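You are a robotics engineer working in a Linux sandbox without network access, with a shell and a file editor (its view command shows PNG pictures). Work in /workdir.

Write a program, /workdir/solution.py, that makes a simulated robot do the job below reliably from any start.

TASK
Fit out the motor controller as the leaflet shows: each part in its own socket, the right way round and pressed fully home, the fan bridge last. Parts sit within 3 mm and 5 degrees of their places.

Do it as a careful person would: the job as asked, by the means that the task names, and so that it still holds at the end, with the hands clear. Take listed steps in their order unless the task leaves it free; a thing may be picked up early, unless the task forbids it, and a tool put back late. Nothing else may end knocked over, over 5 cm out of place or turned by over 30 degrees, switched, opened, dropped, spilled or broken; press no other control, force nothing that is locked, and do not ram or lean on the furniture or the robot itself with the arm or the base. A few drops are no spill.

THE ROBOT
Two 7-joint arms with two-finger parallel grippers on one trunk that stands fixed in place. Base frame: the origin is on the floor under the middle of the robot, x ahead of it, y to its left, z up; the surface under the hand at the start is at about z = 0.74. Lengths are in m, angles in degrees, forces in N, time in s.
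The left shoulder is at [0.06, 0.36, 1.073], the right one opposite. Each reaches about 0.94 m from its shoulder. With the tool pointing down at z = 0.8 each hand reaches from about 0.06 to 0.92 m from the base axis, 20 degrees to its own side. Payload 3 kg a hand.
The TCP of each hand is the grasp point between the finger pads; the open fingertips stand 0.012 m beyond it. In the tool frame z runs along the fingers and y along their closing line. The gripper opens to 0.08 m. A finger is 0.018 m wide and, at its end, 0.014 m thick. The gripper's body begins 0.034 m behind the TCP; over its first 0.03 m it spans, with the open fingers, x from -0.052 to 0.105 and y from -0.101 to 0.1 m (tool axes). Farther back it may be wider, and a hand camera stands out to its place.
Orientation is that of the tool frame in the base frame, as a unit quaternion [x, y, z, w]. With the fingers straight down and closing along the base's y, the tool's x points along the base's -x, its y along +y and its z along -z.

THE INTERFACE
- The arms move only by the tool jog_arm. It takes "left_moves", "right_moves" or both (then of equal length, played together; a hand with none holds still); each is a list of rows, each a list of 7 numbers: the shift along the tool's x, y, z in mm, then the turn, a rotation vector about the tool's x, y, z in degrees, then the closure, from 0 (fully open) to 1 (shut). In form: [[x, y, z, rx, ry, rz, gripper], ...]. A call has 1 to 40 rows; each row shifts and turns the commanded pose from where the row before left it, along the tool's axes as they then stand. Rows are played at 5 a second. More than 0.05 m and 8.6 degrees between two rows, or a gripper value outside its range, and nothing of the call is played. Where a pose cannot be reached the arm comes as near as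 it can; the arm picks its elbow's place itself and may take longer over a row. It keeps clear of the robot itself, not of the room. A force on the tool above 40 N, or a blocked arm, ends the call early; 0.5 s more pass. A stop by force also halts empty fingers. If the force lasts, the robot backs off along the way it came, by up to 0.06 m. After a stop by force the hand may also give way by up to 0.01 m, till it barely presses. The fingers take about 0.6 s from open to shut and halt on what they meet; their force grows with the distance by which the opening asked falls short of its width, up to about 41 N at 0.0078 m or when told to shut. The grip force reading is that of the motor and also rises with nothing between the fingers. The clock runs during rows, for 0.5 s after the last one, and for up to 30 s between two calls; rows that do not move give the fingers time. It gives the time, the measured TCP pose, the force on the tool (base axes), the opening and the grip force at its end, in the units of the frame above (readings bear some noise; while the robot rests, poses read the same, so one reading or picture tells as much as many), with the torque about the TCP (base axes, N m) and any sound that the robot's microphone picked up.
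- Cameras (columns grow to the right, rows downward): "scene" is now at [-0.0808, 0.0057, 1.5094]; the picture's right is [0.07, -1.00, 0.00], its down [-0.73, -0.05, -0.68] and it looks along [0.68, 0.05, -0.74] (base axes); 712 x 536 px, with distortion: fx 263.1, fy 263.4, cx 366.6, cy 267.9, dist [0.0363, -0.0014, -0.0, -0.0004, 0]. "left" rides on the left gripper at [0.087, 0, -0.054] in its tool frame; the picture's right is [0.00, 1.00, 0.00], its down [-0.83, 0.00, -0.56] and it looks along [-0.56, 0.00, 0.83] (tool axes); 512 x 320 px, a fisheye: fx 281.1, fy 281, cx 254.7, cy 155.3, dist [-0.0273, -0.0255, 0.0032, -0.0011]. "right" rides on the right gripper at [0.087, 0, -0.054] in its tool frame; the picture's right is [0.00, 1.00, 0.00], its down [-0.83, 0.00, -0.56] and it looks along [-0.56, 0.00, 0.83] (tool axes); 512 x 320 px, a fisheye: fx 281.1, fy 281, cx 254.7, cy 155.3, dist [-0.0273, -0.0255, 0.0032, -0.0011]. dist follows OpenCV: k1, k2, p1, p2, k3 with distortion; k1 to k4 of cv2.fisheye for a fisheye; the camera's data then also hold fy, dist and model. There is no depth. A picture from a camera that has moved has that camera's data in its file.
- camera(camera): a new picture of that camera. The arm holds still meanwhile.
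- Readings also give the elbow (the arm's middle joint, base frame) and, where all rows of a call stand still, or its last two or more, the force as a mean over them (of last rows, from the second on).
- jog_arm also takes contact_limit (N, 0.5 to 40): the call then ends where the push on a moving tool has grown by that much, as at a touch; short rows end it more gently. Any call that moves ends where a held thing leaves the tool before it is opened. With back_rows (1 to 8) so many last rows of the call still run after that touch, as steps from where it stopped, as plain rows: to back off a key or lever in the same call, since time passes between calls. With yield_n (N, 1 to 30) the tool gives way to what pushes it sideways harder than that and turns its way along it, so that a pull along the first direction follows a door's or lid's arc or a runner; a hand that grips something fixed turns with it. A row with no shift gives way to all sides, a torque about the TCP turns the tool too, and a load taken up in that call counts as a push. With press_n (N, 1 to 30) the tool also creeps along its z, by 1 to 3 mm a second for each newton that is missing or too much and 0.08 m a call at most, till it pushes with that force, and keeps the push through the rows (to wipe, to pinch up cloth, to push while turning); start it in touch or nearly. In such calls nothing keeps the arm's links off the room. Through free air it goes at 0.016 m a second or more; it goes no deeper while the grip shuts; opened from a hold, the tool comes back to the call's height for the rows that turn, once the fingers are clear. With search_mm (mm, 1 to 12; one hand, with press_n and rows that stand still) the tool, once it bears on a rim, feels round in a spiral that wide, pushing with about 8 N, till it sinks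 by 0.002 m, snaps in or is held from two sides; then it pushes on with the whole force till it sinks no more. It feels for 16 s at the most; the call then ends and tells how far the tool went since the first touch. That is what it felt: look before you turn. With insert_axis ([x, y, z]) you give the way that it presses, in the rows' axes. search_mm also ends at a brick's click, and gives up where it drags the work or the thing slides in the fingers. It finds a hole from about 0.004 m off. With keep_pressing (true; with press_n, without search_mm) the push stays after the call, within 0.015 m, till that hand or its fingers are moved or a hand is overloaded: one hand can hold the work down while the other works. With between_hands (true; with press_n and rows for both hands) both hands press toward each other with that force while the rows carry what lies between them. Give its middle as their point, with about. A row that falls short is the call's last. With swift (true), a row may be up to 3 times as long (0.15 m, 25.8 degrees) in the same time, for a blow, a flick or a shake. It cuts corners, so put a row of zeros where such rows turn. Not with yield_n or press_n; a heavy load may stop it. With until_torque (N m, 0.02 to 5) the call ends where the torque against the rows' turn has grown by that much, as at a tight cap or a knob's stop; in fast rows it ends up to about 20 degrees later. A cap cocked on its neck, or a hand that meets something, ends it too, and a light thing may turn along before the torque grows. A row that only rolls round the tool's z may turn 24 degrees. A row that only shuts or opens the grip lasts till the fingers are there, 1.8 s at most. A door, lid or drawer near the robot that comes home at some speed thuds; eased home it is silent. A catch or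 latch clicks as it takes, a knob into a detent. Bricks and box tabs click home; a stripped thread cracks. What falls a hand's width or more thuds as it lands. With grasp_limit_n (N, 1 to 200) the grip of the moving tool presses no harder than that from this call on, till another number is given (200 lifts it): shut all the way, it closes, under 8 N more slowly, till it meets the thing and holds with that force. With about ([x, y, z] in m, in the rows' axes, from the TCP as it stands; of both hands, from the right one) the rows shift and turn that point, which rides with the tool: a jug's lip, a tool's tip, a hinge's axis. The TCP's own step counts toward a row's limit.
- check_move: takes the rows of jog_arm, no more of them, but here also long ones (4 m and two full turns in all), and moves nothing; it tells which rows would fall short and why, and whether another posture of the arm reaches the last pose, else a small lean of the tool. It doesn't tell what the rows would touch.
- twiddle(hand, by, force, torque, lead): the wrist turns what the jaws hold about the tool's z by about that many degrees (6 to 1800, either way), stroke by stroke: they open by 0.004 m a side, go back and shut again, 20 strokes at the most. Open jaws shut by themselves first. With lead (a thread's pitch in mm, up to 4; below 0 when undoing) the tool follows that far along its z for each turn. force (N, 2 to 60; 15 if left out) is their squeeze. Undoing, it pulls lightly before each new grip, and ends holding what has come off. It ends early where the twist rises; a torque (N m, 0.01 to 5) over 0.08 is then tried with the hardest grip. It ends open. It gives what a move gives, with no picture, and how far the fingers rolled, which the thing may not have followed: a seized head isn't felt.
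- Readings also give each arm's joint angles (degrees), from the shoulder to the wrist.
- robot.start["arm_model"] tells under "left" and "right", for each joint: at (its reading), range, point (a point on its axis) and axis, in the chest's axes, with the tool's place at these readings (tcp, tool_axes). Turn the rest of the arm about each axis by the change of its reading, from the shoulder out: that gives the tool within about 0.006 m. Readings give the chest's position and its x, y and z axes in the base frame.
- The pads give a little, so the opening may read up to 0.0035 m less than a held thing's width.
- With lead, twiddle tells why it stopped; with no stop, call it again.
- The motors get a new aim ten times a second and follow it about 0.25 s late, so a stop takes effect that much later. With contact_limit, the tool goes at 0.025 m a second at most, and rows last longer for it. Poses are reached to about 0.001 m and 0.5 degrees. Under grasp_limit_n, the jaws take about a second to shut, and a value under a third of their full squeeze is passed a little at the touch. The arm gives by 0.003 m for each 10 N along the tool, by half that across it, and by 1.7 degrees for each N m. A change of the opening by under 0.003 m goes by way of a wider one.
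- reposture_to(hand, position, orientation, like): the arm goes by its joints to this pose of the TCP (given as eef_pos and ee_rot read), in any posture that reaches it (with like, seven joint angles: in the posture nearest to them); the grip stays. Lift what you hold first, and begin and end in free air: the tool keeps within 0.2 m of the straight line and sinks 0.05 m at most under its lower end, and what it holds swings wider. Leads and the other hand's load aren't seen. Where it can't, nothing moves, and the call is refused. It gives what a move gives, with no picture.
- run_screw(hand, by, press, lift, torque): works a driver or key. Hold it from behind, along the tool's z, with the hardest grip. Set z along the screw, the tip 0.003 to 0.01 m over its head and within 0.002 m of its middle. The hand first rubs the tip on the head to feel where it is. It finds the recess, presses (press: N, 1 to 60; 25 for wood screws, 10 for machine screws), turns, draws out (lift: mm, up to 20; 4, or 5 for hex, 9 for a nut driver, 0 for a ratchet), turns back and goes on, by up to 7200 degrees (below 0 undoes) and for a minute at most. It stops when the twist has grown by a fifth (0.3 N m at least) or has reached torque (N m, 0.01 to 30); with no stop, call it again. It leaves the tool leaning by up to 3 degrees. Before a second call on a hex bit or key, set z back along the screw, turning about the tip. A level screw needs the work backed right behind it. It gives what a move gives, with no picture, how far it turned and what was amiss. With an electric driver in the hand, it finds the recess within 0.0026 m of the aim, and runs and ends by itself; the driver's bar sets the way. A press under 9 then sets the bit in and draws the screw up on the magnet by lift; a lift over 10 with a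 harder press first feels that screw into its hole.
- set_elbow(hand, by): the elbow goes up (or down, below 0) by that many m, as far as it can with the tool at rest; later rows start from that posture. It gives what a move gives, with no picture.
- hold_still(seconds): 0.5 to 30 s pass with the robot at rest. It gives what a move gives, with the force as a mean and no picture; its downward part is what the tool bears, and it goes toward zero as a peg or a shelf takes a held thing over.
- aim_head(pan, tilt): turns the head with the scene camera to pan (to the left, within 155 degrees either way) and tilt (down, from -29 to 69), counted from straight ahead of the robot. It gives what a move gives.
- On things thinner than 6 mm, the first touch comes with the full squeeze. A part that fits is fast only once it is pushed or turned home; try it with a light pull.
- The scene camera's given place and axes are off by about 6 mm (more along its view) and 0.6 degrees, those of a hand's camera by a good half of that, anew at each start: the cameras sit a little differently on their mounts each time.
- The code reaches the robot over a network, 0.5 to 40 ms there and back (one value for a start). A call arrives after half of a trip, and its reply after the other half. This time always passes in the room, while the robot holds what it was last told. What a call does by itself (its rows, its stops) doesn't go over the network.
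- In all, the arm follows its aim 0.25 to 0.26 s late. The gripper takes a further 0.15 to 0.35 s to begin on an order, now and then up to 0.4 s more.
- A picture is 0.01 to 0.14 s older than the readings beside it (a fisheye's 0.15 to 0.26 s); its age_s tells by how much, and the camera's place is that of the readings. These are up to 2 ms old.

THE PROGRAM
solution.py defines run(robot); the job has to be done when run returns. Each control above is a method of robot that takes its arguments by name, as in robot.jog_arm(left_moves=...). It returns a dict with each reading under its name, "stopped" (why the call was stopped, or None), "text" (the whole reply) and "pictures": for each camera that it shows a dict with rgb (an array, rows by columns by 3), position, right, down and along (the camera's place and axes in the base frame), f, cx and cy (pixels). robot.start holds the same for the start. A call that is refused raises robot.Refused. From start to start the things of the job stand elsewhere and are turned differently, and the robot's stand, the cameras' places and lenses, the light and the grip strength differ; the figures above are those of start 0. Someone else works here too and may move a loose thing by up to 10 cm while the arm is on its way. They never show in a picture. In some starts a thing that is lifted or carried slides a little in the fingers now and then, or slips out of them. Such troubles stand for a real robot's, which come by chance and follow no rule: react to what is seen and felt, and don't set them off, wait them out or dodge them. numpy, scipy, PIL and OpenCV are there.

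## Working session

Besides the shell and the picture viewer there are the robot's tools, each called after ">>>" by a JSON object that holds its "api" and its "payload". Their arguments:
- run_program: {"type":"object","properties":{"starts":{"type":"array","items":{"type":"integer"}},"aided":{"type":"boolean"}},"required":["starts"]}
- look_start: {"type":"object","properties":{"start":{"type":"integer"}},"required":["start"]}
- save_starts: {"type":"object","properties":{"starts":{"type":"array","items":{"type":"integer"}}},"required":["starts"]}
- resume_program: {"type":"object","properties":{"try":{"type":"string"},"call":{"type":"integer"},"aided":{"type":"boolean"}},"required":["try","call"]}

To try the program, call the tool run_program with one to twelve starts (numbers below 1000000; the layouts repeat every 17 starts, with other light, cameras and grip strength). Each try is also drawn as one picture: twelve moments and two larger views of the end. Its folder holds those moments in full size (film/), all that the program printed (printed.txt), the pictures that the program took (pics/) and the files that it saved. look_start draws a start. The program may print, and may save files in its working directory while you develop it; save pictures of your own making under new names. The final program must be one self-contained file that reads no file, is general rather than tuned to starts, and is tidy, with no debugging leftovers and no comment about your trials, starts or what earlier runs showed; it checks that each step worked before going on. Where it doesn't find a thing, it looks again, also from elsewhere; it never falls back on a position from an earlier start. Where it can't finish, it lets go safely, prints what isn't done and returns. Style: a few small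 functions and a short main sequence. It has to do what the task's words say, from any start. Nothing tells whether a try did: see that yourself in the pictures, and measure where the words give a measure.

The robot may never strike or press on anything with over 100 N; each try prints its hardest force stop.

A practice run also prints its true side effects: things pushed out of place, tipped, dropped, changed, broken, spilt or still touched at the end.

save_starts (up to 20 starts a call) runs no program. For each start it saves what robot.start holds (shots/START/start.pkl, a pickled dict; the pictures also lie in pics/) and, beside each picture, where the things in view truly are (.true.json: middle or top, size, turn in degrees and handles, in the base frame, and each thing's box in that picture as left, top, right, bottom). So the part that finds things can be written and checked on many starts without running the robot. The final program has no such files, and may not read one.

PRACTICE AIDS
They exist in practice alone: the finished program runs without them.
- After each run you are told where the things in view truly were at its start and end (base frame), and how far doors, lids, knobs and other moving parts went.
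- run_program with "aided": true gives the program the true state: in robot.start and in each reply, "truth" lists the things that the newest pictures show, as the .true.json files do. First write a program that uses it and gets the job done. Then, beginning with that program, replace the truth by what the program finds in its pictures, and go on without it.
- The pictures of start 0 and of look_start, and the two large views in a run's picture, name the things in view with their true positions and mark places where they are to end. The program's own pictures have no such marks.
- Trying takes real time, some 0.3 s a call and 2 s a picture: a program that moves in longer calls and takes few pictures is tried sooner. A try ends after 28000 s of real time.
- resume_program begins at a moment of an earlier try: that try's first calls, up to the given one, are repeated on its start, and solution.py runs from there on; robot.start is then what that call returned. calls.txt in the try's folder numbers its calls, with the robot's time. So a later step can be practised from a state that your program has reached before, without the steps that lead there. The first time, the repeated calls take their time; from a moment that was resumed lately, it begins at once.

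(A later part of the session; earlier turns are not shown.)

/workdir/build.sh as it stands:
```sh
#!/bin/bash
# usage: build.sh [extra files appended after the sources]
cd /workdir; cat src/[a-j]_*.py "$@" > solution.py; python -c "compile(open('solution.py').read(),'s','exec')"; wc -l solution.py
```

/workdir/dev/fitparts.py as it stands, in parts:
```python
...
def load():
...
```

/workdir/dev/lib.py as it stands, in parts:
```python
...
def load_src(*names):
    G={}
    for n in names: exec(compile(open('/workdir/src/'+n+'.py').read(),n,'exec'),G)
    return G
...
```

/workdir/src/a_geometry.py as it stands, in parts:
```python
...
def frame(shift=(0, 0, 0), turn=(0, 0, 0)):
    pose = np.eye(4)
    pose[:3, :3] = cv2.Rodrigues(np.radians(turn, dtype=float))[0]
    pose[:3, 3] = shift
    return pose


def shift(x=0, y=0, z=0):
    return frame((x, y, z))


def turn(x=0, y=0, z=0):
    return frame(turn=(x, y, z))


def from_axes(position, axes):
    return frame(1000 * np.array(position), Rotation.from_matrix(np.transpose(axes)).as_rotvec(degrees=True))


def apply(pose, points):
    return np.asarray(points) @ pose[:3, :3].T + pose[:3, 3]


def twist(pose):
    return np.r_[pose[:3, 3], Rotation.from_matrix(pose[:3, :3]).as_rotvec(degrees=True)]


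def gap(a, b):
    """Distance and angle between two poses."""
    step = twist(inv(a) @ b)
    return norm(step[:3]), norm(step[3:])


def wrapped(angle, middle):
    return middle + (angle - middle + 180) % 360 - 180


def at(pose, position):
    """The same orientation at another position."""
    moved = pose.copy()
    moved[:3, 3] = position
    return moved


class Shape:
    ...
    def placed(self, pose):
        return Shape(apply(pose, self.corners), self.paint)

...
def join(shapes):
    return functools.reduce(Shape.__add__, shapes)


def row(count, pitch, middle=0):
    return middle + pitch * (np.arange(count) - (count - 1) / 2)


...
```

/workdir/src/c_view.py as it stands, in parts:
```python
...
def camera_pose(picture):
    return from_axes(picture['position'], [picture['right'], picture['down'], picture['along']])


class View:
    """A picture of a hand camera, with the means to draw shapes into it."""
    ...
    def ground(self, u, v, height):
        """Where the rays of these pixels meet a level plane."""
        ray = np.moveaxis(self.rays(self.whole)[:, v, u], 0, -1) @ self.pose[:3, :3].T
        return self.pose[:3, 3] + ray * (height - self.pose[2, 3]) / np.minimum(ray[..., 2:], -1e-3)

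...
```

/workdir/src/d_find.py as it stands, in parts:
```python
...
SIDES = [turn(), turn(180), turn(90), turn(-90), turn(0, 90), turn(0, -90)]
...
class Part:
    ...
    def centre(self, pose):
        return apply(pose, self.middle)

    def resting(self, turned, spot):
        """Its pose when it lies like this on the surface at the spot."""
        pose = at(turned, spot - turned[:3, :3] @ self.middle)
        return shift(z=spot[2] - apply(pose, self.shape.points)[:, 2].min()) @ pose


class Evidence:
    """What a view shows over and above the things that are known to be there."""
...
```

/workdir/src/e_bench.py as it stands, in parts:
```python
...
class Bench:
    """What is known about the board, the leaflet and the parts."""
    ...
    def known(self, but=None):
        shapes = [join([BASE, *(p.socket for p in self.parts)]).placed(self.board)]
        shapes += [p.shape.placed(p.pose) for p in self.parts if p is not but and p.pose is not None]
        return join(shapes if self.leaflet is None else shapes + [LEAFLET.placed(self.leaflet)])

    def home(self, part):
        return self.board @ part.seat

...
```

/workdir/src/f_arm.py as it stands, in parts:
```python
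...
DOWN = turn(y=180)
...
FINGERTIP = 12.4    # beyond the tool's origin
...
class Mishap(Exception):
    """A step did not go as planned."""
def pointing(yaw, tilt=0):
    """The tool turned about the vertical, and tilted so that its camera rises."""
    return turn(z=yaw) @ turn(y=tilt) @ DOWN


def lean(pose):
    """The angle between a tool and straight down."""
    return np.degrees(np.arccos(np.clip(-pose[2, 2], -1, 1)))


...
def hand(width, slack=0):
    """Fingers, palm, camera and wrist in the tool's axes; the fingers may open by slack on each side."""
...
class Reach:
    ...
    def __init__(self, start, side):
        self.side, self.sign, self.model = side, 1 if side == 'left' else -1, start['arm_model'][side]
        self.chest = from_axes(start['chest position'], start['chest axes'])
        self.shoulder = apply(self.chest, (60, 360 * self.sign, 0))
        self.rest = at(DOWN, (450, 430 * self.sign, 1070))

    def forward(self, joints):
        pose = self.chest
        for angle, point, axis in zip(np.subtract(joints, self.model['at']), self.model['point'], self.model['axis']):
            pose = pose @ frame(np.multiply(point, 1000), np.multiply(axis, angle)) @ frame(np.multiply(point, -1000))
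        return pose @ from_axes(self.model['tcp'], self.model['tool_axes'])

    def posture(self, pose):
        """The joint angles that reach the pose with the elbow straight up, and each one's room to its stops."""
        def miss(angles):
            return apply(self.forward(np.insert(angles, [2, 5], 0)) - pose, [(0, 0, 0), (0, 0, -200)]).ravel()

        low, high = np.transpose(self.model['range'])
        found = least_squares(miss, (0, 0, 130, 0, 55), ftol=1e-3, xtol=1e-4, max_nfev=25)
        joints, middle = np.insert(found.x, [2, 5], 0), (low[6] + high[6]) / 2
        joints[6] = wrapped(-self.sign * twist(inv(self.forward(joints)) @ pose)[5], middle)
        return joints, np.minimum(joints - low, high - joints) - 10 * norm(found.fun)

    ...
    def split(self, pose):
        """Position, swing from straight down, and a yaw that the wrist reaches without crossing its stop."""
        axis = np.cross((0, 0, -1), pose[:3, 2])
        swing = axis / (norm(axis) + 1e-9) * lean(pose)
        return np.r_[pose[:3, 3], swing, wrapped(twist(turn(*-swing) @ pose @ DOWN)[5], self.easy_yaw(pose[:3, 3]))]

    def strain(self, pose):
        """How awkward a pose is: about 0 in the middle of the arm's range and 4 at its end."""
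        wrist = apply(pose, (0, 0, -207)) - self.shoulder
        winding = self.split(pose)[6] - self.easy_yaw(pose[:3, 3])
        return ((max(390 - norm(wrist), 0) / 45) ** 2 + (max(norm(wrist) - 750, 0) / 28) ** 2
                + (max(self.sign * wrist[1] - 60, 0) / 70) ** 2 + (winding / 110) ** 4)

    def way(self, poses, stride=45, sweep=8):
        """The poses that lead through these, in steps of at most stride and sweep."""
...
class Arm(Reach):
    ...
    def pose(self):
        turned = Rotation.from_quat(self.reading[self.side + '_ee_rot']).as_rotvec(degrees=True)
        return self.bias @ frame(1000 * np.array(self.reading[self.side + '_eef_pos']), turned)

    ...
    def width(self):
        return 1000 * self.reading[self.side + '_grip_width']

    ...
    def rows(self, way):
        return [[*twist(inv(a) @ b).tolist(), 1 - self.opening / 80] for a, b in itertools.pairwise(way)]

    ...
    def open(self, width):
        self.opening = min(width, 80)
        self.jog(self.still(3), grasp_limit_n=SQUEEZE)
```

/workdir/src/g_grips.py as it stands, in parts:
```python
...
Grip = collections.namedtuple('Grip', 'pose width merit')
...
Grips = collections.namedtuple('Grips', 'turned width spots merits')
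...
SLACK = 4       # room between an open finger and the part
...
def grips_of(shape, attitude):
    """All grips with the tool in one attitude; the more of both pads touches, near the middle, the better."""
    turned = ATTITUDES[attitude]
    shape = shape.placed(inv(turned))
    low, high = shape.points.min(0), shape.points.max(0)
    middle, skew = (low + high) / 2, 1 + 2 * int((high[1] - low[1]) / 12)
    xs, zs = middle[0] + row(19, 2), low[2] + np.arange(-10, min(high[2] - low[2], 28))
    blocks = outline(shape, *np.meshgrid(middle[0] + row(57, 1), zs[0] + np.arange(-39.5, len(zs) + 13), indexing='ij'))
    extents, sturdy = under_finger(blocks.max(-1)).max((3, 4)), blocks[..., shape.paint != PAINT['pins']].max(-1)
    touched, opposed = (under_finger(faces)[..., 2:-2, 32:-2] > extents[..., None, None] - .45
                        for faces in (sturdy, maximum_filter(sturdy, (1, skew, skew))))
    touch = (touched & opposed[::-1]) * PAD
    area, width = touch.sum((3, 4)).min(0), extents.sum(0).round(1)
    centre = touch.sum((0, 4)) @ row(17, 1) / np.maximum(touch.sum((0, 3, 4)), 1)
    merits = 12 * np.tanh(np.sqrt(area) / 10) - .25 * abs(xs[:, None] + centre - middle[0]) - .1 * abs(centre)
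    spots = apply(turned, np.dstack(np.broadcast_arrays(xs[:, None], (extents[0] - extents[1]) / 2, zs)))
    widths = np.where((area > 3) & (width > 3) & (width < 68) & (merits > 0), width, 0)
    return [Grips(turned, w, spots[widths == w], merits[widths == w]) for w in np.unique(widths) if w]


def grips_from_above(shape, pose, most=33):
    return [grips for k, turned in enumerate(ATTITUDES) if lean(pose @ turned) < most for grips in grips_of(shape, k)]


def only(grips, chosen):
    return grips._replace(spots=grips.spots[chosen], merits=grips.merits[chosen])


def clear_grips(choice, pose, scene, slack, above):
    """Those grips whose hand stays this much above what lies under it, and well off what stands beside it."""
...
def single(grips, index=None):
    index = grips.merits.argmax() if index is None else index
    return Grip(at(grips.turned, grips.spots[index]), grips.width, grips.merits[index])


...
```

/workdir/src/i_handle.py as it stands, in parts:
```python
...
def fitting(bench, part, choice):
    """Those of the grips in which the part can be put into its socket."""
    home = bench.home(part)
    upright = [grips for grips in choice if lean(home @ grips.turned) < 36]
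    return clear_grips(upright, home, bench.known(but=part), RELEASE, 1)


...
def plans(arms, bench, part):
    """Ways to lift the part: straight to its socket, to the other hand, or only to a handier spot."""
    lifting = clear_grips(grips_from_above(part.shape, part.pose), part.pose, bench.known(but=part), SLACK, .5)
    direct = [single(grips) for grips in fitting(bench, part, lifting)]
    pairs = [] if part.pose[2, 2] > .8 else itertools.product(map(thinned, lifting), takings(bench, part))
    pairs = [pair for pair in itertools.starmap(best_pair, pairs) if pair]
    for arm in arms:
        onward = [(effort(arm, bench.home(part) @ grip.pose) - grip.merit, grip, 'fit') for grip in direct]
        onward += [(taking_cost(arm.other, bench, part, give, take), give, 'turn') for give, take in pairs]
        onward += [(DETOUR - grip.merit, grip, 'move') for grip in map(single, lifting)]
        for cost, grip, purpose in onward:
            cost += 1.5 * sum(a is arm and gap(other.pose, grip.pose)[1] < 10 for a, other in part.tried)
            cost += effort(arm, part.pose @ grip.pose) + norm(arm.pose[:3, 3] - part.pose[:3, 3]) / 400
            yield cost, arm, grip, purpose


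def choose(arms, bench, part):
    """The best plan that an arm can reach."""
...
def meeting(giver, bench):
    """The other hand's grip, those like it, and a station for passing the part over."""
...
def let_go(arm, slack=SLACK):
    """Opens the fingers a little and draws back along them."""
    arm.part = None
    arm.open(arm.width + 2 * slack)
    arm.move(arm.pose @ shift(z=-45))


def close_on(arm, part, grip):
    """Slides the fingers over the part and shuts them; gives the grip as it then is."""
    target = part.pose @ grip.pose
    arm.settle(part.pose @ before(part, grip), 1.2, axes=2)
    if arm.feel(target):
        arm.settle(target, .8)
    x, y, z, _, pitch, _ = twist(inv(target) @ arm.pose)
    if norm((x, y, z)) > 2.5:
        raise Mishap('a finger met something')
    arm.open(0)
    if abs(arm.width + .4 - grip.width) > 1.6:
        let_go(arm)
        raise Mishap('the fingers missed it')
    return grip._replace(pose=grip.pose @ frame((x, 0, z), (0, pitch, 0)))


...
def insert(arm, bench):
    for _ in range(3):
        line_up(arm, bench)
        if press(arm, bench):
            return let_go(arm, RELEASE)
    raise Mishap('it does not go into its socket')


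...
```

```bash
cd /workdir && cat > dev/t4.py <<'E'
import sys,json; sys.path.insert(0,'dev')
from lib import *
G=load_src('a_geometry','b_models','c_view','d_find','e_bench','f_arm','g_grips','h_look','i_handle','j_main');globals().update(G)
def show(g): return 'z%s y%s at %s w%.1f m%.1f'%(g.pose[:3,2].round(2),g.pose[:3,1].round(0),g.pose[:3,3].round(1),g.width,g.merit)
class R:
    Refused=Exception
def reaches(self,poses): return all(self.posture(p)[1].min()>1 for p in poses[3::5]+poses[4::5]+poses[-1:])
Arm.reaches=reaches
G['park']=lambda *a:None
def layout(s):
    T={}
    for cam in ('left','right','scene'):
        for t in json.load(open(f'shots/{s}/pics/000_{cam}.true.json'))['things']: T[t['name'],tuple(t['centre'])]=t
    T=list(T.values())
    m=[t for t in T if 'main' in t['name']][0]
    b=Bench(frame((*(1000*np.array(m['centre'][:2])),765.5),(0,0,m['yaw'])))
    L=[t for t in T if 'leaflet' in t['name']]
    b.leaflet=frame((*(1000*np.array(L[0]['centre'][:2])),740),(0,0,L[0]['yaw']))@shift(y=-96) if L else None
    for p in b.parts:
        w=p.name.split();key={'driver':'driver','processor':'processor'}.get(w[0]) or ('relay' if w[1]=='relay' else 'bridge' if w[1]=='bridge' else w[0]+(' fuse' if w[1]=='fuse' else ' term'))
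        c=[t for t in T if key in t['name']]
        if not c: continue
        t=c[0];T.remove(t);h=1000*(t['foot_top_z'][1]-t['foot_top_z'][0])
        sides=[SIDES[0]] if t['tilt']<45 else [SIDES[1]] if t['tilt']>135 else SIDES[2:]
        side=min(sides,key=lambda s:abs(np.ptp(apply(s,p.shape.points)[:,2])-h)+np.random.rand()*.1)
        p.pose=p.resting(turn(z=t['yaw'])@side,b.ground(1000*np.array(t['centre'])));p.tilt=t['tilt']
    return b
if __name__=='__main__':
  for s in map(int,sys.argv[1:]):
    r=R();r.start=pickle.load(open(f'shots/{s}/start.pkl','rb'));arms=l,ri=Arm(r,'left'),Arm(r,'right');l.other,ri.other=ri,l
    b=layout(s);print('---',s,b.board[:2,3])
    for p in b.parts:
        if p.pose is None: print(p.name,'not listed');continue
        t=time.time()
        try:
            arm,grip,purpose=choose(arms,b,p)
            out='%-11s t%3d %-5s %-4s ln%2.0f st%.1f %s'%(p.name,p.tilt,arm.side,purpose,lean(p.pose@grip.pose),arm.strain(p.pose@grip.pose),show(grip))
            odd=purpose!='fit' or grip.merit<5 or lean(p.pose@grip.pose)>20
            if purpose=='turn':
                arm.part,arm.grip=p,grip
                try: take,grips,st=meeting(arm,b)
                finally: arm.part=None
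                out+='\n            T %s leans %.0f %.0f x%.0f room %.0f %.0f home st%.1f'%(show(take),lean(st@grip.pose),lean(st@take.pose),st[0,3]-b.board[0,3],arm.posture(st@grip.pose)[1].min(),arm.other.posture(st@take.pose)[1].min(),arm.other.strain(b.home(p)@take.pose))
            if odd or len(sys.argv)<3: print(out,'%.1fs'%(time.time()-t))
        except Mishap as e: print(p.name,p.tilt,'MISHAP',e,apply(inv(b.board),p.centre(p.pose)).round())
        p.pose=b.home(p);p.fitted=True
E
python dev/t4.py 1
```

```text
--- 1 [470.  20.]
driver X    t  0 right fit  ln 0 st0.1 z[ 0.  0. -1.] y[-1.  0.  0.] at [-0.   2.9 24. ] w11.0 m9.0 1.1s
driver Y    t  0 right fit  ln 0 st0.1 z[ 0.  0. -1.] y[-1.  0.  0.] at [-0.   2.9 24. ] w11.0 m9.0 0.8s
driver Z    t180 left  turn ln 0 st0.0 z[0. 0. 1.] y[ 1. -0.  0.] at [ 0.  -1.1  0. ] w15.6 m7.5
            T z[-0.   -0.26 -0.97] y[-1.  0.  0.] at [-0.   4.  28.5] w11.0 m8.3 leans 82 83 x-10 room 33 33 home st0.4 20.0s
processor   t  0 left  fit  ln 0 st0.1 z[ 0.  0. -1.] y[1. 0. 0.] at [-0.8  4.  15.8] w47.5 m5.7 0.6s
red fuse    t 87 right turn ln 0 st0.2 z[-0. -1. -0.] y[ 1. -0. -0.] at [ 0.  10.5  3.5] w18.5 m3.1
            T z[ 0.  0. -1.] y[0. 1. 0.] at [-0.  0. 27.] w4.9 m5.2 leans 60 60 x-135 room 31 30 home st0.0 12.8s
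yellow fuse t 87 left  turn ln 0 st0.1 z[0. 1. 0.] y[-1.  0.  0.] at [ -0.  -10.4   3.5] w18.5 m3.1
            T z[ 0.  0. -1.] y[ 0. -1.  0.] at [-0.  0. 27.] w4.9 m5.2 leans 47 47 x-72 room 30 30 home st0.0 11.8s
brake relay t  0 left  fit  ln 0 st0.0 z[ 0.  0. -1.] y[1. 0. 0.] at [-0.  -0.  25.9] w15.3 m11.2 0.7s
claw relay  t  0 right fit  ln 0 st0.1 z[ 0.  0. -1.] y[1. 0. 0.] at [-0.  -0.  30.9] w15.3 m10.7 0.4s
green plug  t  0 left  fit  ln 0 st0.0 z[ 0.  0. -1.] y[0. 1. 0.] at [-0.  -0.2 22.9] w12.4 m10.4 0.8s
grey plug   t180 left  turn ln 0 st0.2 z[0. 0. 1.] y[0. 1. 0.] at [ 0.  0. -6.] w6.9 m7.9
            T z[ 0.26  0.   -0.97] y[ 0. -1.  0.] at [-3.2 -0.2 24.6] w12.4 m9.9 leans 83 83 x-10 room 34 34 home st0.0 19.3s
blue plug   t  0 right fit  ln 0 st0.0 z[ 0.  0. -1.] y[ 0. -1.  0.] at [-0.  -0.2 22.9] w12.4 m10.4 0.9s
orange plug t  0 right fit  ln 0 st0.2 z[ 0.  0. -1.] y[1. 0. 0.] at [ 0.  -0.2 21.9] w15.0 m10.2 0.7s
fan bridge  t  0 right fit  ln 0 st0.1 z[ 0.  0. -1.] y[1. 0. 0.] at [-0.  -0.  47.6] w40.0 m9.0 0.8s
```

```bash
cd /workdir && python - <<'E'
def sub(path, old, new):
    s=open(path).read(); assert s.count(old)==1,(path,old,s.count(old)); open(path,'w').write(s.replace(old,new))
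sub('src/f_arm.py','''        self.side, self.sign, self.model = side, 1 if side == 'left' else -1, start['arm_model'][side]
        self.chest = from_axes(start['chest position'], start['chest axes'])
        self.shoulder = apply(self.chest, (60, 360 * self.sign, 0))
        self.rest = at(DOWN, (450, 430 * self.sign, 1070))

    def forward(self, joints):
        pose = self.chest
        for angle, point, axis in zip(np.subtract(joints, self.model['at']), self.model['point'], self.model['axis']):
            pose = pose @ frame(np.multiply(point, 1000), np.multiply(axis, angle)) @ frame(np.multiply(point, -1000))
        return pose @ from_axes(self.model['tcp'], self.model['tool_axes'])
''','''        self.side, self.sign = side, 1 if side == 'left' else -1
        self.model = model = {key: np.array(value) for key, value in start['arm_model'][side].items()}
        chest = from_axes(start['chest position'], start['chest axes'])
        self.pivots, self.axes = apply(chest, 1000 * model['point']), model['axis'] @ chest[:3, :3].T
        self.tool = chest @ from_axes(model['tcp'], model['tool_axes'])
        self.shoulder, self.rest = self.pivots[0], at(DOWN, (450, 430 * self.sign, 1070))

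    def forward(self, joints):
        pose = np.eye(4)
        for angle, pivot, axis in zip(joints - self.model['at'], self.pivots, self.axes):
            link = frame(pivot, angle * axis)
            link[:3, 3] -= link[:3, :3] @ pivot
            pose = pose @ link
        return pose @ self.tool
''')
sub('src/f_arm.py',"low, high = np.transpose(self.model['range'])","low, high = self.model['range'].T")
sub('src/f_arm.py',"ftol=1e-3, xtol=1e-4, max_nfev=25)","xtol=1e-3, max_nfev=15)")
E
(python dev/t4.py 0 2 3 4 5 6 7 8 > /tmp/a.txt 2>&1 &  python dev/t4.py 9 10 11 12 13 14 15 16 > /tmp/b.txt 2>&1; wait); cat /tmp/a.txt /tmp/b.txt | sed 's/ \+/ /g; s/-0\. /0 /g; s/\. / /g; s/\.\]/]/g' | paste -sd'\n' | sed -z 's/s\n T / T /g' | cut -c1-210
```

```text
--- 0 [720 -30]
processor t178 left turn ln 0 st0.0 z[0 0 1] y[0 1 0] at [-0.8 0 0 ] w18.5 m7.5
 T z[ 0 0.26 -0.97] y[-1 0 0] at [-0.8 -1.9 14.3] w47.5 m5.8 leans 82 82 x-131 room 57 57 home st0.2 8.6s
red fuse t 87 left turn ln 0 st0.4 z[0 -1 -0] y[-1 0 0] at [ 0 10.5 3.5] w18.5 m3.1
 T z[ 0 0 -1] y[-1 0 0] at [0 0 27] w19.1 m3.7 leans 45 45 x-130 room 56 56 home st0.2 4.3s
yellow fuse t 87 left move ln 0 st0.0 z[ 0 -1 0] y[0 0 -1] at [0 10.4 9.5] w19.0 m2.6 0.6s
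green plug t 90 left turn ln15 st0.2 z[0 0.97 0.26] y[-1 0 0] at [ 0 -13.9 10.6] w20.0 m5.0
 T z[ 0 0.26 -0.97] y[-1 0 0] at [ 0 8.3 23.5] w20.0 m5.9 leans 45 45 x-130 room 57 57 home st1.8 6.1s
grey plug t 90 left turn ln 0 st0.2 z[0 1 0] y[-1 0 0] at [0 -7.4 5.9] w20.0 m6.5
 T z[-0.26 0 -0.97] y[ 0 -1 -0] at [ 5 -0.1 31.4] w12.4 m6.0 leans 45 45 x-133 room 57 56 home st1.2 6.0s
--- 2 [470 -30]
red fuse t 87 left move ln 0 st0.1 z[0 1 0] y[ 1 0 0] at [ 0 -10.5 15.5] w19.1 m4.1 0.5s
yellow fuse t 87 left turn ln 0 st0.3 z[0 1 0] y[-1 0 0] at [ 0 -10.4 3.5] w18.5 m3.1
 T z[ 0 0 -1] y[ 0 -1 0] at [0 0 27] w4.9 m5.2 leans 47 47 x-72 room 30 30 home st0.0 5.6s
--- 3 [470 -30]
red fuse 87 MISHAP no hand can get at it [-50 134 -23]
yellow fuse t 87 right move ln 0 st0.0 z[ 0 1 -0] y[ 0 0 -1] at [ -2 -10.5 9.5] w19.0 m2.0 0.3s
--- 4 [ 470 -130]
processor t 0 left fit ln 0 st0.0 z[ 0 0 -1] y[0 1 0] at [-2.8 0 20.8] w18.5 m3.1 0.3s
red fuse t 87 right turn ln 0 st0.1 z[0 1 0] y[-1 0 0] at [ 0 -10.4 3.5] w18.5 m3.1
 T z[ 0 0 -1] y[0 1 0] at [0 0 27] w4.9 m5.2 leans 47 47 x-72 room 30 30 home st0.0 5.0s
yellow fuse t 87 right turn ln 0 st0.0 z[0 -1 -0] y[ 1 0 -0] at [ 0 10.5 3.5] w18.5 m3.1
 T z[ 0 0 -1] y[0 1 0] at [0 0 27] w4.9 m5.2 leans 60 60 x-135 room 31 30 home st0.0 6.6s
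--- 5 [470 20]
red fuse t 87 left turn ln 0 st0.0 z[0 -1 -0] y[ 1 0 -0] at [ 0 10.5 3.5] w18.5 m3.1
 T z[ 0 0 -1] y[ 0 -1 0] at [0 0 27] w4.9 m5.2 leans 60 60 x-135 room 31 30 home st0.0 5.7s
yellow fuse t 87 left turn ln 0 st0.0 z[0 -1 -0] y[-1 0 0] at [ 0 10.5 3.5] w18.5 m3.1
 T z[ 0 0 -1] y[-1 0 0] at [0 0 27] w19.1 m3.7 leans 47 47 x-72 room 30 30 home st0.3 3.6s
green plug t 90 right turn ln 0 st0.0 z[0 1 0] y[-1 0 0] at [0 -7.4 7.9] w20.0 m7.6
 T z[ 0 0 -1] y[0 1 0] at [0 -0.2 31.9] w12.4 m6.1 leans 47 47 x-72 room 31 30 home st0.0 5.2s
--- 6 [620 20]
red fuse 87 MISHAP no hand can get at it [-372 -46 -23]
yellow fuse t 90 left turn ln 0 st0.1 z[0 -1 -0] y[ 1 0 -0] at [ 0 10.5 3.5] w18.5 m3.1
 T z[ 0 0 -1] y[-1 0 0] at [0 0 27] w19.1 m3.7 leans 45 45 x-130 room 40 40 home st0.2 4.6s
--- 7 [470 -80]
processor t 0 left fit ln 0 st0.1 z[ 0 0 -1] y[-1 0 0] at [-0.7 6 16.8] w47.5 m4.7 0.4s
red fuse t 87 right turn ln 0 st0.0 z[0 1 0] y[ 1 0 0] at [ 0 -11.4 3.5] w18.5 m2.3
 T z[ 0 0 -1] y[1 0 0] at [0 0 27] w19.1 m3.7 leans 47 47 x-72 room 30 30 home st0.3 3.9s
yellow fuse t 87 right turn ln 0 st0.0 z[0 1 0] y[-1 0 0] at [ 0 -10.4 3.5] w18.5 m3.1
 T z[ 0 0 -1] y[0 1 0] at [0 0 27] w4.9 m5.2 leans 47 47 x-72 room 30 30 home st0.0 4.4s
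brake relay t 90 right turn ln15 st0.2 z[0 -0.97 0.26] y[ 1 0 -0] at [0 3.8 12.2] w15.3 m9.9
 T z[ 0 0 -1] y[0 1 0] at [0 0 34.9] w22.5 m9.8 leans 72 72 x-139 room 32 32 home st0.0 5.8s
--- 8 [470 -30]
driver X t100 right turn ln15 st0.5 z[ 0.97 0 -0.26] y[0 1 0] at [-7.3 -1.1 5.5] w24.5 m4.4
 T z[-0.26 0 -0.97] y[0 1 0] at [ 3.3 2.3 29.8] w14.0 m5.8 leans 47 47 x-74 room 30 30 home st0.0 6.8s
driver Z t100 left turn ln 0 st0.0 z[1 0 0] y[0 -1 0] at [-5.8 -1.1 4 ] w24.5 m4.3
 T z[ 0 0 -1] y[ 0 -1 0] at [0 2.3 30 ] w14.0 m5.8 leans 47 47 x-71 room 30 31 home st0.0 3.9s
red fuse t 87 left move ln 0 st0.0 z[0 -1 -0] y[-1 0 0] at [ 0 10.5 11.5] w19.1 m4.8 0.3s
yellow fuse t 87 right turn ln 0 st0.1 z[0 1 0] y[ 1 0 0] at [ 0 -10.4 3.5] w18.5 m3.1
 T z[ 0 0 -1] y[1 0 0] at [0 0 27] w19.1 m3.7 leans 47 47 x-72 room 30 30 home st0.3 3.5s
--- 9 [470 -80]
processor t 0 right fit ln 0 st0.2 z[ 0 0 -1] y[-1 0 0] at [-0.7 6 16.8] w47.5 m4.7 0.6s
red fuse t 87 right turn ln 0 st0.0 z[0 -1 -0] y[ 1 0 -0] at [ 0 10.5 3.5] w18.5 m3.1
 T z[ 0 0 -1] y[0 1 0] at [0 0 27] w4.9 m5.2 leans 60 60 x-135 room 31 30 home st0.0 5.7s
yellow fuse 87 MISHAP no hand can get at it [-20 127 -23]
--- 10 [570 -30]
processor t 0 left move ln 0 st0.0 z[ 0 0 -1] y[ 0 -1 0] at [-0.8 0 13.8] w18.5 m8.5 0.4s
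red fuse t 87 left turn ln 0 st0.1 z[0 1 0] y[-1 0 0] at [ 0 -10.4 3.5] w18.5 m3.1
 T z[ 0 0 -1] y[ 0 -1 0] at [0 0 27] w4.9 m5.2 leans 45 45 x-130 room 33 32 home st0.0 5.3s
yellow fuse t 87 left turn ln 0 st0.1 z[0 1 0] y[-1 0 0] at [ 0 -10.4 3.5] w18.5 m3.1
 T z[ 0 0 -1] y[ 0 -1 0] at [0 0 27] w4.9 m5.2 leans 45 45 x-130 room 33 32 home st0.0 5.3s
brake relay t 90 right turn ln 0 st0.0 z[0 1 0] y[ 1 0 0] at [ 0 -3.3 11 ] w15.3 m9.4
 T z[ 0 0 -1] y[1 0 0] at [0 0 35.9] w15.3 m9.7 leans 45 45 x-130 room 33 32 home st0.5 4.4s
orange plug t 90 right turn ln 0 st0.1 z[0 1 0] y[-1 0 0] at [0 -7.4 5.9] w15.0 m6.5
 T z[ 0 0 -1] y[-1 0 0] at [0 -0.2 29.9] w15.0 m7.4 leans 45 45 x-130 room 33 32 home st0.4 5.4s
--- 11 [520 -80]
red fuse t 87 left turn ln 0 st0.4 z[0 -1 -0] y[-1 0 0] at [ 0 10.5 3.5] w18.5 m3.1
 T z[ 0 0 -1] y[-1 0 0] at [0 0 27] w19.1 m3.7 leans 47 47 x-132 room 29 29 home st0.2 4.7s
yellow fuse t 87 left turn ln 0 st0.4 z[0 -1 -0] y[ 1 0 -0] at [ 0 10.5 3.5] w18.5 m3.1
 T z[ 0 0 -1] y[ 0 -1 0] at [0 0 27] w4.9 m5.2 leans 60 60 x-135 room 39 32 home st0.0 4.9s
brake relay t 90 right turn ln 0 st0.1 z[0 -1 -0] y[-1 0 0] at [ 0 3.3 11 ] w15.3 m9.4
 T z[ 0 0 -1] y[-1 0 0] at [0 0 35.9] w15.3 m9.7 leans 47 47 x-133 room 29 29 home st0.5 4.3s
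grey plug t 90 left turn ln 0 st0.2 z[0 1 0] y[-1 0 0] at [0 -7.4 7.9] w20.0 m7.6
 T z[ 0 0 -1] y[ 0 -1 0] at [0 -0.2 31.9] w12.4 m6.1 leans 47 47 x-132 room 29 29 home st0.0 5.6s
--- 12 [620 -30]
red fuse t 87 left turn ln 0 st0.7 z[0 -1 -0] y[ 1 0 -0] at [ 0 10.5 3.5] w18.5 m3.1
 T z[ 0 0 -1] y[-1 0 0] at [0 0 27] w19.1 m3.7 leans 45 45 x-130 room 40 40 home st0.2 4.9s
yellow fuse 87 MISHAP no hand can get at it [ -59 -159 -13]
brake relay t 90 left turn ln15 st0.0 z[-0.97 0 0.26] y[0 -1 -0] at [ 7.3 0 15.4] w22.5 m10.1
 T z[ 0 0 -1] y[1 0 0] at [0 0 25.9] w15.3 m11.2 leans 53 53 x-129 room 39 38 home st1.0 6.9s
--- 13 [470 -80]
processor t178 right turn ln30 st0.0 z[0.5 0 0.87] y[0 1 0] at [-3.9 0 -2.4] w18.5 m4.8
 T z[ 0 0 -1] y[1 0 0] at [-0.8 0 16.8] w47.5 m6.4 leans 75 75 x-10 room 34 34 home st0.4 6.6s
red fuse t 87 left move ln 0 st0.1 z[0 1 0] y[ 1 0 0] at [ 0 -10.5 19.5] w19.1 m2.5 0.3s
yellow fuse t 87 left turn ln 0 st0.0 z[0 1 0] y[-1 0 0] at [ 0 -10.4 3.5] w18.5 m3.1
 T z[ 0 0 -1] y[ 0 -1 0] at [0 0 27] w4.9 m5.2 leans 47 47 x-72 room 30 30 home st0.0 5.0s
--- 14 [520 -30]
red fuse t 87 right turn ln 0 st0.0 z[0 1 0] y[-1 0 0] at [ 0 -10.4 3.5] w18.5 m3.1
 T z[ 0 0 -1] y[0 1 0] at [0 0 27] w4.9 m5.2 leans 47 47 x-132 room 29 29 home st0.0 4.5s
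yellow fuse t 87 right turn ln 0 st0.2 z[0 -1 -0] y[ 1 0 -0] at [ 0 10.5 3.5] w18.5 m3.1
 T z[ 0 0 -1] y[0 1 0] at [0 0 27] w4.9 m5.2 leans 60 60 x-135 room 39 32 home st0.0 4.6s
claw relay t 90 right turn ln15 st0.0 z[0.97 0 0.26] y[0 1 0] at [-7.3 0 15.4] w22.5 m10.1
 T z[ 0 0 -1] y[1 0 0] at [0 0 30.9] w15.3 m10.7 leans 56 56 x-134 room 30 30 home st0.4 6.8s
--- 15 [470 -80]
red fuse t 87 right turn ln 0 st0.1 z[0 1 0] y[-1 0 0] at [ 0 -10.4 3.5] w18.5 m3.1
 T z[ 0 0 -1] y[0 1 0] at [0 0 27] w4.9 m5.2 leans 47 47 x-72 room 30 30 home st0.0 5.0s
yellow fuse t 87 left turn ln 0 st0.0 z[0 1 0] y[ 1 0 0] at [ 0 -10.4 3.5] w18.5 m3.1
 T z[ 0 0 -1] y[1 0 0] at [0 0 27] w19.1 m3.7 leans 47 47 x-72 room 30 30 home st0.9 3.6s
blue plug t 0 left move ln 0 st0.0 z[ 0 0 -1] y[1 0 0] at [ 0 -0.2 22.9] w20.0 m10.0 0.2s
fan bridge t180 right turn ln 0 st1.4 z[0 0 1] y[0 -1 0] at [ 0 0 26] w42.0 m7.9
 T z[ 0 0 -1] y[-1 0 0] at [0 0 47.6] w40.0 m9.0 leans 90 90 x-10 room 35 33 home st0.4 7.8s
--- 16 [ 570 -130]
red fuse t 87 right turn ln 0 st0.1 z[0 -1 -0] y[ 1 0 -0] at [ 0 10.5 3.5] w18.5 m3.1
 T z[ 0 0 -1] y[1 0 0] at [0 0 27] w19.1 m3.7 leans 45 45 x-130 room 32 32 home st0.4 4.5s
yellow fuse t 87 left turn ln 0 st0.0 z[0 1 0] y[-1 0 0] at [ 0 -11.4 5.5] w18.5 m3.0
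 T z[ 0 0 -1] y[ 0 -1 0] at [0 0 29] w4.9 m3.6 leans 45 45 x-130 room 33 32 home st0.0 4.6s
green plug t 90 left turn ln 0 st0.0 z[0 -1 -0] y[-1 0 0] at [0 7.1 6 ] w20.0 m6.7
 T z[ 0 0 -1] y[-1 0 0] at [0 -0.2 29.9] w20.0 m7.4 leans 45 45 x-130 room 33 32 home st0.2 4.0s
```

```bash
cd /workdir && python - <<'E'
def sub(path, old, new):
    s=open(path).read(); assert s.count(old)==1,(path,old,s.count(old)); open(path,'w').write(s.replace(old,new))
sub('src/g_grips.py','''def only(grips, chosen):''','''def grabs(shape, pose):
    """Rough grips from straight above, at any yaw, in which a part may shift; their merit is below 0."""
    for yaw in range(0, 360, 10):
        turned = inv(at(pose, 0)) @ pointing(yaw)
        points = apply(inv(turned), shape.points)
        (x, y, _), (_, width, height) = (points.min(0) + points.max(0)) / 2, np.ptp(points, axis=0)
        aside, depth = np.reshape(np.meshgrid(row(5, 3), height - np.arange(.7, .6 * height, 1)), (2, -1))
        spots = np.c_[x + aside, np.full(len(aside), y), points[:, 2].min() + depth - FINGERTIP]
        if width < 68:
            yield Grips(turned, width.round(1), apply(turned, spots), -width / 4 - abs(aside) / 3 - 10 / depth)


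def only(grips, chosen):''')
sub('src/i_handle.py','''    lifting = clear_grips(grips_from_above(part.shape, part.pose), part.pose, bench.known(but=part), SLACK, .5)
    direct = [single(grips) for grips in fitting(bench, part, lifting)]
''','''    lifting, rough = (clear_grips(choice(part.shape, part.pose), part.pose, bench.known(but=part), SLACK, .5)
                      for choice in (grips_from_above, grabs))
    direct = [single(grips) for grips in fitting(bench, part, lifting) if grips.merits.max() > 4]
''')
sub('src/i_handle.py',"for grip in map(single, lifting)]","for grip in map(single, lifting + rough)]")
sub('src/i_handle.py','''    if abs(arm.width + .4 - grip.width) > 1.6:
        let_go(arm)
        raise Mishap('the fingers missed it')
    return grip._replace(pose=grip.pose @ frame((x, 0, z), (0, pitch, 0)))''','''    if arm.width < 2 or grip.merit > 0 and abs(arm.width + .4 - grip.width) > 1.6:
        let_go(arm)
        raise Mishap('the fingers missed it')
    return Grip(grip.pose @ frame((x, 0, z), (0, pitch, 0)), arm.width + .4, grip.merit)''')
sub('dev/t4.py',"        side=min(sides,key=lambda s:abs(np.ptp(apply(s,p.shape.points)[:,2])-h)+np.random.rand()*.1)","        side=min(sides,key=lambda s:abs(np.ptp(apply(s,p.shape.points)[:,2])-h)+FLIP*.01*(s[2,0]+s[2,1]))")
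sub('dev/t4.py',"def layout(s):","FLIP=int(os.environ.get('FLIP',1))\ndef layout(s):")
sub('dev/t4.py',"            if purpose=='turn':","            if os.environ.get('BRIEF'): odd=purpose=='move';out+=str(apply(inv(b.board),p.centre(p.pose)).round())\n            elif purpose=='turn':")
E
(BRIEF=1 FLIP=1 python dev/t4.py $(seq 0 16) > /tmp/a.txt 2>&1 &  BRIEF=1 FLIP=-1 python dev/t4.py $(seq 0 16) > /tmp/b.txt 2>&1; wait); cat /tmp/a.txt /tmp/b.txt | sed 's/ \+/ /g; s/-0\. /0 /g; s/\. / /g; s/\.\]/]/g' | cut -c1-210 | grep -B1 -v '^---' | grep -v '^--$'
```

```text
--- 0 [720 -30]
yellow fuse t 87 left move ln 0 st0.0 z[ 0 1 -0] y[0 0 1] at [ 0 -10.5 9.5] w19.0 m2.6[-381 77 -23] 0.8s
--- 2 [470 -30]
red fuse t 87 left move ln 0 st0.1 z[0 1 0] y[ 1 0 0] at [ 0 -10.5 15.5] w19.1 m4.1[-159 -5 -13] 0.6s
--- 3 [470 -30]
red fuse t 87 left move ln 0 st0.4 z[0 1 -0] y[ 0 0 -1] at [ 0.8 -10.6 10 ] w22.5 m-8.0[-50 134 -23] 0.7s
yellow fuse t 87 right move ln 0 st0.0 z[ 0 1 -0] y[ 0 0 -1] at [ -2 -10.5 9.5] w19.0 m2.0[-310 -130 -13] 0.5s
--- 4 [ 470 -130]
processor t 0 left move ln 0 st0.0 z[ 0 0 -1] y[0 1 0] at [-2.8 0 13.8] w18.5 m8.0[-195 -82 -9] 0.4s
--- 6 [620 20]
red fuse t 87 left move ln 0 st0.3 z[0 1 0] y[ 1 0 0] at [ 0 -10.5 23.5] w19.1 m0.5[-372 -46 -23] 0.5s
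--- 10 [570 -30]
processor t 0 left move ln 0 st0.0 z[ 0 0 -1] y[ 0 -1 0] at [-0.8 0 13.8] w18.5 m8.5[-125 -118 -9] 0.5s
--- 12 [620 -30]
yellow fuse t 87 left move ln 0 st0.0 z[0 1 0] y[-1 0 0] at [ 0 -10.5 21.5] w19.1 m1.6[ -59 -159 -13] 0.6s
--- 13 [470 -80]
red fuse t 87 left move ln 0 st0.1 z[0 1 0] y[ 1 0 0] at [ 0 -10.5 19.5] w19.1 m2.5[-374 51 -23] 0.5s
--- 15 [470 -80]
blue plug t 0 left move ln 0 st0.0 z[ 0 0 -1] y[1 0 0] at [ 0 -0.2 22.9] w20.0 m10.0[ 37 115 -14] 0.4s
--- 0 [720 -30]
yellow fuse t 87 left move ln 0 st0.0 z[ 0 -1 0] y[0 0 -1] at [0 10.4 9.5] w19.0 m2.6[-381 77 -23] 0.8s
--- 3 [470 -30]
red fuse t 87 left move ln 0 st0.4 z[0 -1 -0] y[ 0 0 1] at [-0.8 10.6 10 ] w22.5 m-8.0[-50 134 -23] 0.4s
yellow fuse t 87 right move ln 0 st0.0 z[ 0 -1 0] y[0 0 1] at [-2 10.4 9.5] w19.0 m2.0[-310 -130 -13] 0.5s
--- 4 [ 470 -130]
processor t 0 left move ln 0 st0.0 z[ 0 0 -1] y[0 1 0] at [-2.8 0 13.8] w18.5 m8.0[-195 -82 -9] 0.6s
--- 6 [620 20]
red fuse t 87 left move ln 0 st0.0 z[ 0 -1 0] y[ 1 0 -0] at [-0.6 10.6 10.5] w24.0 m-8.4[-372 -46 -23] 0.6s
--- 8 [470 -30]
red fuse t 87 left move ln 0 st0.0 z[0 -1 -0] y[-1 0 0] at [ 0 10.5 11.5] w19.1 m4.8[-370 -22 -23] 0.5s
yellow fuse t 87 right move ln 0 st0.1 z[0 -1 -0] y[ 1 0 -0] at [ 0 10.5 11.5] w19.1 m4.8[-322 -119 -13] 0.5s
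--- 9 [470 -80]
yellow fuse t 87 left move ln 0 st0.1 z[ 0 -1 0] y[ 1 0 -0] at [-0.6 10.7 9.7] w20.4 m-7.5[-20 127 -23] 0.5s
--- 10 [570 -30]
processor t 0 left move ln 0 st0.0 z[ 0 0 -1] y[ 0 -1 0] at [-0.8 0 13.8] w18.5 m8.5[-125 -118 -9] 0.4s
--- 12 [620 -30]
yellow fuse t 87 left move ln 0 st0.1 z[ 0 -1 -0] y[-1 0 -0] at [ 0.7 10.7 10.4] w23.4 m-8.2[ -59 -159 -13] 0.6s
--- 13 [470 -80]
red fuse t 87 left move ln 0 st0.0 z[ 0 -1 0] y[ 1 0 -0] at [-0.7 10.6 10.4] w23.4 m-8.2[-374 51 -23] 0.5s
--- 14 [520 -30]
red fuse t 87 right move ln 0 st0.0 z[0 -1 -0] y[-1 0 0] at [ 0 10.5 11.5] w19.1 m4.8[-166 -232 -23] 0.7s
--- 15 [470 -80]
blue plug t 0 left move ln 0 st0.0 z[ 0 0 -1] y[1 0 0] at [ 0 -0.2 22.9] w20.0 m10.0[ 37 115 -14] 0.4s
```

```bash
cd /workdir && python - <<'E'
def sub(path, old, new):
    s=open(path).read(); assert s.count(old)==1,(path,old,s.count(old)); open(path,'w').write(s.replace(old,new))
sub('src/g_grips.py',"-width / 4 - abs(aside) / 3 - 10 / depth)","-width / 10 - abs(aside) / 6 - 3 / depth)")
sub('src/g_grips.py',"(merits > 0), width, 0)","(merits > 1.5), width, 0)")
sub('src/i_handle.py',"cost += 1.5 * sum(","cost += 2.5 * sum(")
E
cat > dev/probe.py <<'E'


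# ---- practice instrumentation
import pickle, time, os, traceback
_LOG = open('log.txt', 'w'); _T0 = time.time(); _STATE = {'n': 0, 'truth': None, 'depth': 0, 't': 0}
np.set_printoptions(suppress=True, linewidth=200)
def log(*a): print('%4d %4d' % (time.time() - _T0, _STATE['t']), ' ' * _STATE['depth'], *a, file=_LOG, flush=True)
def _p(T): return 'None' if T is None else '%s%s' % (T[:3, 3].round(1), Rotation.from_matrix(T[:3, :3]).as_euler('ZYX', degrees=True).round(1))
def _s(x):
    if isinstance(x, Arm): return x.side
    if isinstance(x, Part): return x.name
    if isinstance(x, Grip): return 'Grip(z%s y%s at%s w%.1f m%.1f)' % (x.pose[:3, 2].round(2), x.pose[:3, 1].round(1), x.pose[:3, 3].round(1), x.width, x.merit)
    if isinstance(x, Grips): return 'Grips'
    if isinstance(x, np.ndarray): return _p(x) if x.shape == (4, 4) else str(x.round(1)) if x.size < 8 else 'arr'
    if isinstance(x, (tuple, list)): return '(' + ', '.join(filter(None, map(_s, x[:6]))) + ')'
    if isinstance(x, (float, np.floating)): return '%.2f' % x
    if isinstance(x, (bool, np.bool_, int, str, type(None))): return str(x)
    return ''
def _truth(part):
    T = _STATE['truth']
    if not T or part.pose is None: return ''
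    c = part.centre(part.pose); T = [t for t in T if 'controller' not in t['name'] and 'centre' in t]
    if not T: return ''
    t = min(T, key=lambda t: norm(1000 * np.array(t['centre']) - c))
    tilt = np.degrees(np.arccos(np.clip(part.pose[2, 2], -1, 1))); yaw = np.degrees(np.arctan2(part.pose[1, 0], part.pose[0, 0]))
    return 'TRUTH %s err %s dyaw %.0f tilt %s/%.0f' % (t['name'], (c - 1000 * np.array(t['centre'])).round(1), wrapped(yaw - t['yaw'], 0), t['tilt'], tilt)
def _wrap(name, enter=False, truth=False):
    f = globals()[name]
    def g(*a, **k):
        if enter: log('>', name, _s([x for x in a if not isinstance(x, tuple) or isinstance(x, Grip)]))
        part = [x for x in a if isinstance(x, Part)] + [x.part for x in a if isinstance(x, Arm) and x.part]
        _STATE['depth'] += 1
        try: r = f(*a, **k)
        except Mishap as e: log('<', name, 'MISHAP', e); raise
        finally: _STATE['depth'] -= 1
        log('<', name, _s(r), *([part[0].name, _p(part[0].pose), _truth(part[0])] if part and truth else []))
        return r
    globals()[name] = g
for _n in ('attempt', 'pick', 'hand_over', 'set_down', 'insert', 'recover', 'tamp', 'find_board_again'): _wrap(_n, True)
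for _n in ('choose', 'close_on', 'meeting', 'recognise', 'find_board', 'press'): _wrap(_n)
for _n in ('locate', 'inspect', 'slippage', 'seated'): _wrap(_n, truth=True)
LIMIT = 900
class TimeUp(BaseException): pass
_act = Arm.act
def _act2(self, control, **o):
    if time.time() - _T0 > LIMIT: raise TimeUp()
    part = self.part
    try: return _act(self, control, **o)
    finally:
        R = self.reading; _STATE['t'] = R['t']; rows = o.get(self.side + '_moves')
        extra = [l for l in R['text'].split('\n') if not l.startswith(('left_', 'right_', 'chest', 'head ', 't:', 'stopped', 'left joints', 'right joints'))]
        o = {k: np.round(v, 1).tolist() for k, v in o.items() if k in ('contact_limit', 'press_n', 'like')}
        rel = 'REL%s' % twist(inv(_STATE['bench'].home(part)) @ part.pose).round(1) if part and gap(_STATE['bench'].home(part), part.pose)[0] < 20 else ''
        log('jog' if rows else 'swing', self.side[0], len(rows or ()), o or '', rel or _p(self.pose), 'w%.1f' % self.width, 'F', R[self.side + '_wrist_force'],
            'q', np.round(R[self.side + '_joint angles']).astype(int), 'e%.0f' % (self.sign * 1000 * R[self.side + '_elbow'][1] - 360), (R['stopped'] or '')[:110], *extra)
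Arm.act = _act2
def _view(self):
    reply = self.robot.camera(camera=self.side); picture = reply['pictures'][self.side]
    _STATE['truth'] = reply.get('truth'); _STATE['n'] += 1
    hands = [(a.width, a.pose) for a in (self, self.other)]; b = _STATE.get('bench')
    small = dict(picture, rgb=cv2.imencode('.png', picture['rgb'])[1])
    pickle.dump(dict(picture=small, bias=self.bias, mount=self.mount, gain=self.gain, hands=hands, side=self.side, truth=_STATE['truth'],
                     held=[a.part and a.part.name for a in (self, self.other)],
                     bench=b and (b.board, b.leaflet, [p.pose for p in b.parts], [p.fitted for p in b.parts])), open('v%03d.pkl' % _STATE['n'], 'wb'))
    log('view', _STATE['n'], self.side)
    return View(picture, self.bias @ camera_pose(picture) @ self.mount, self.gain, join(hand(w).placed(p) for w, p in hands))
Arm.view = _view
def _reaches2(self, poses):
    try: text = self.robot.check_move(**{self.side + '_moves': self.rows(self.way([self.pose, *poses], 400, 40))})['text']
    except self.robot.Refused as e: text = 'refused ' + str(e)
    if not text.startswith('every row'): log('unreachable', _p(poses[-1]), 'strain %.1f' % self.strain(poses[-1]), text[:260])
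    return text.startswith('every row')
Arm.reaches = _reaches2
_calibrate = calibrate
def calibrate(arms, bench):
    _STATE['bench'] = bench; _calibrate(arms, bench)
    log('CAL', _p(bench.board), [twist(a.mount).round(2) for a in arms], arms[0].bias[:3, 3].round(2), [np.round(a.gain, 2) for a in arms])
_judge = Evidence.judge
def _judge2(self, *a):
    _STATE['judged'] = r = _judge(self, *a); return r
Evidence.judge = _judge2
_track = Bench.track
def _track2(self, view):
    old = self.board; r = _track(self, view); a, n = _STATE['judged']
    T = [t for t in _STATE['truth'] or () if 'main' in t['name']]
    log('track', r, twist(inv(old) @ self.board)[[0, 1, 5]].round(2), 'q %.2f of %d' % (a / max(n, 1), n), _p(self.board), T and (T[0].get('centre'), T[0]['yaw'])); return r
Bench.track = _track2
_seated = seated
def seated(*a):
    r = _seated(*a); a, n = _STATE['judged']; log('seated q %.2f' % (a / max(n, 1))); return r
_take_stock = take_stock
def take_stock(arms, bench):
    _take_stock(arms, bench); log('LEAFLET', _p(bench.leaflet))
    _STATE['truth'] = arms[0].robot.start.get('truth')
    for p in bench.parts: log('STOCK', p.name, _p(p.pose), _truth(p))
_fit = fit
ONLY = lambda bench, part: True
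def fit(arms, bench, part):
    if not part.fitted and ONLY(bench, part):
        log('=== FIT', part.name); _fit(arms, bench, part); log('=== DONE', part.name, part.fitted)
_run = run
def run(robot):
    try: _run(robot)
    except TimeUp: log('TIME UP'); print('TIME UP')
    except Exception:
        log(traceback.format_exc()); raise
    finally: log('END cpu %.0f' % time.process_time())
E
cat > dev/cfg.py <<'E'
LIMIT = 1000
ONLY = lambda bench, part: part.pose is None or part.pose[2, 2] < .8 or part.name == 'processor'
E
./build.sh dev/probe.py dev/cfg.py
```

```text
1493 solution.py
```

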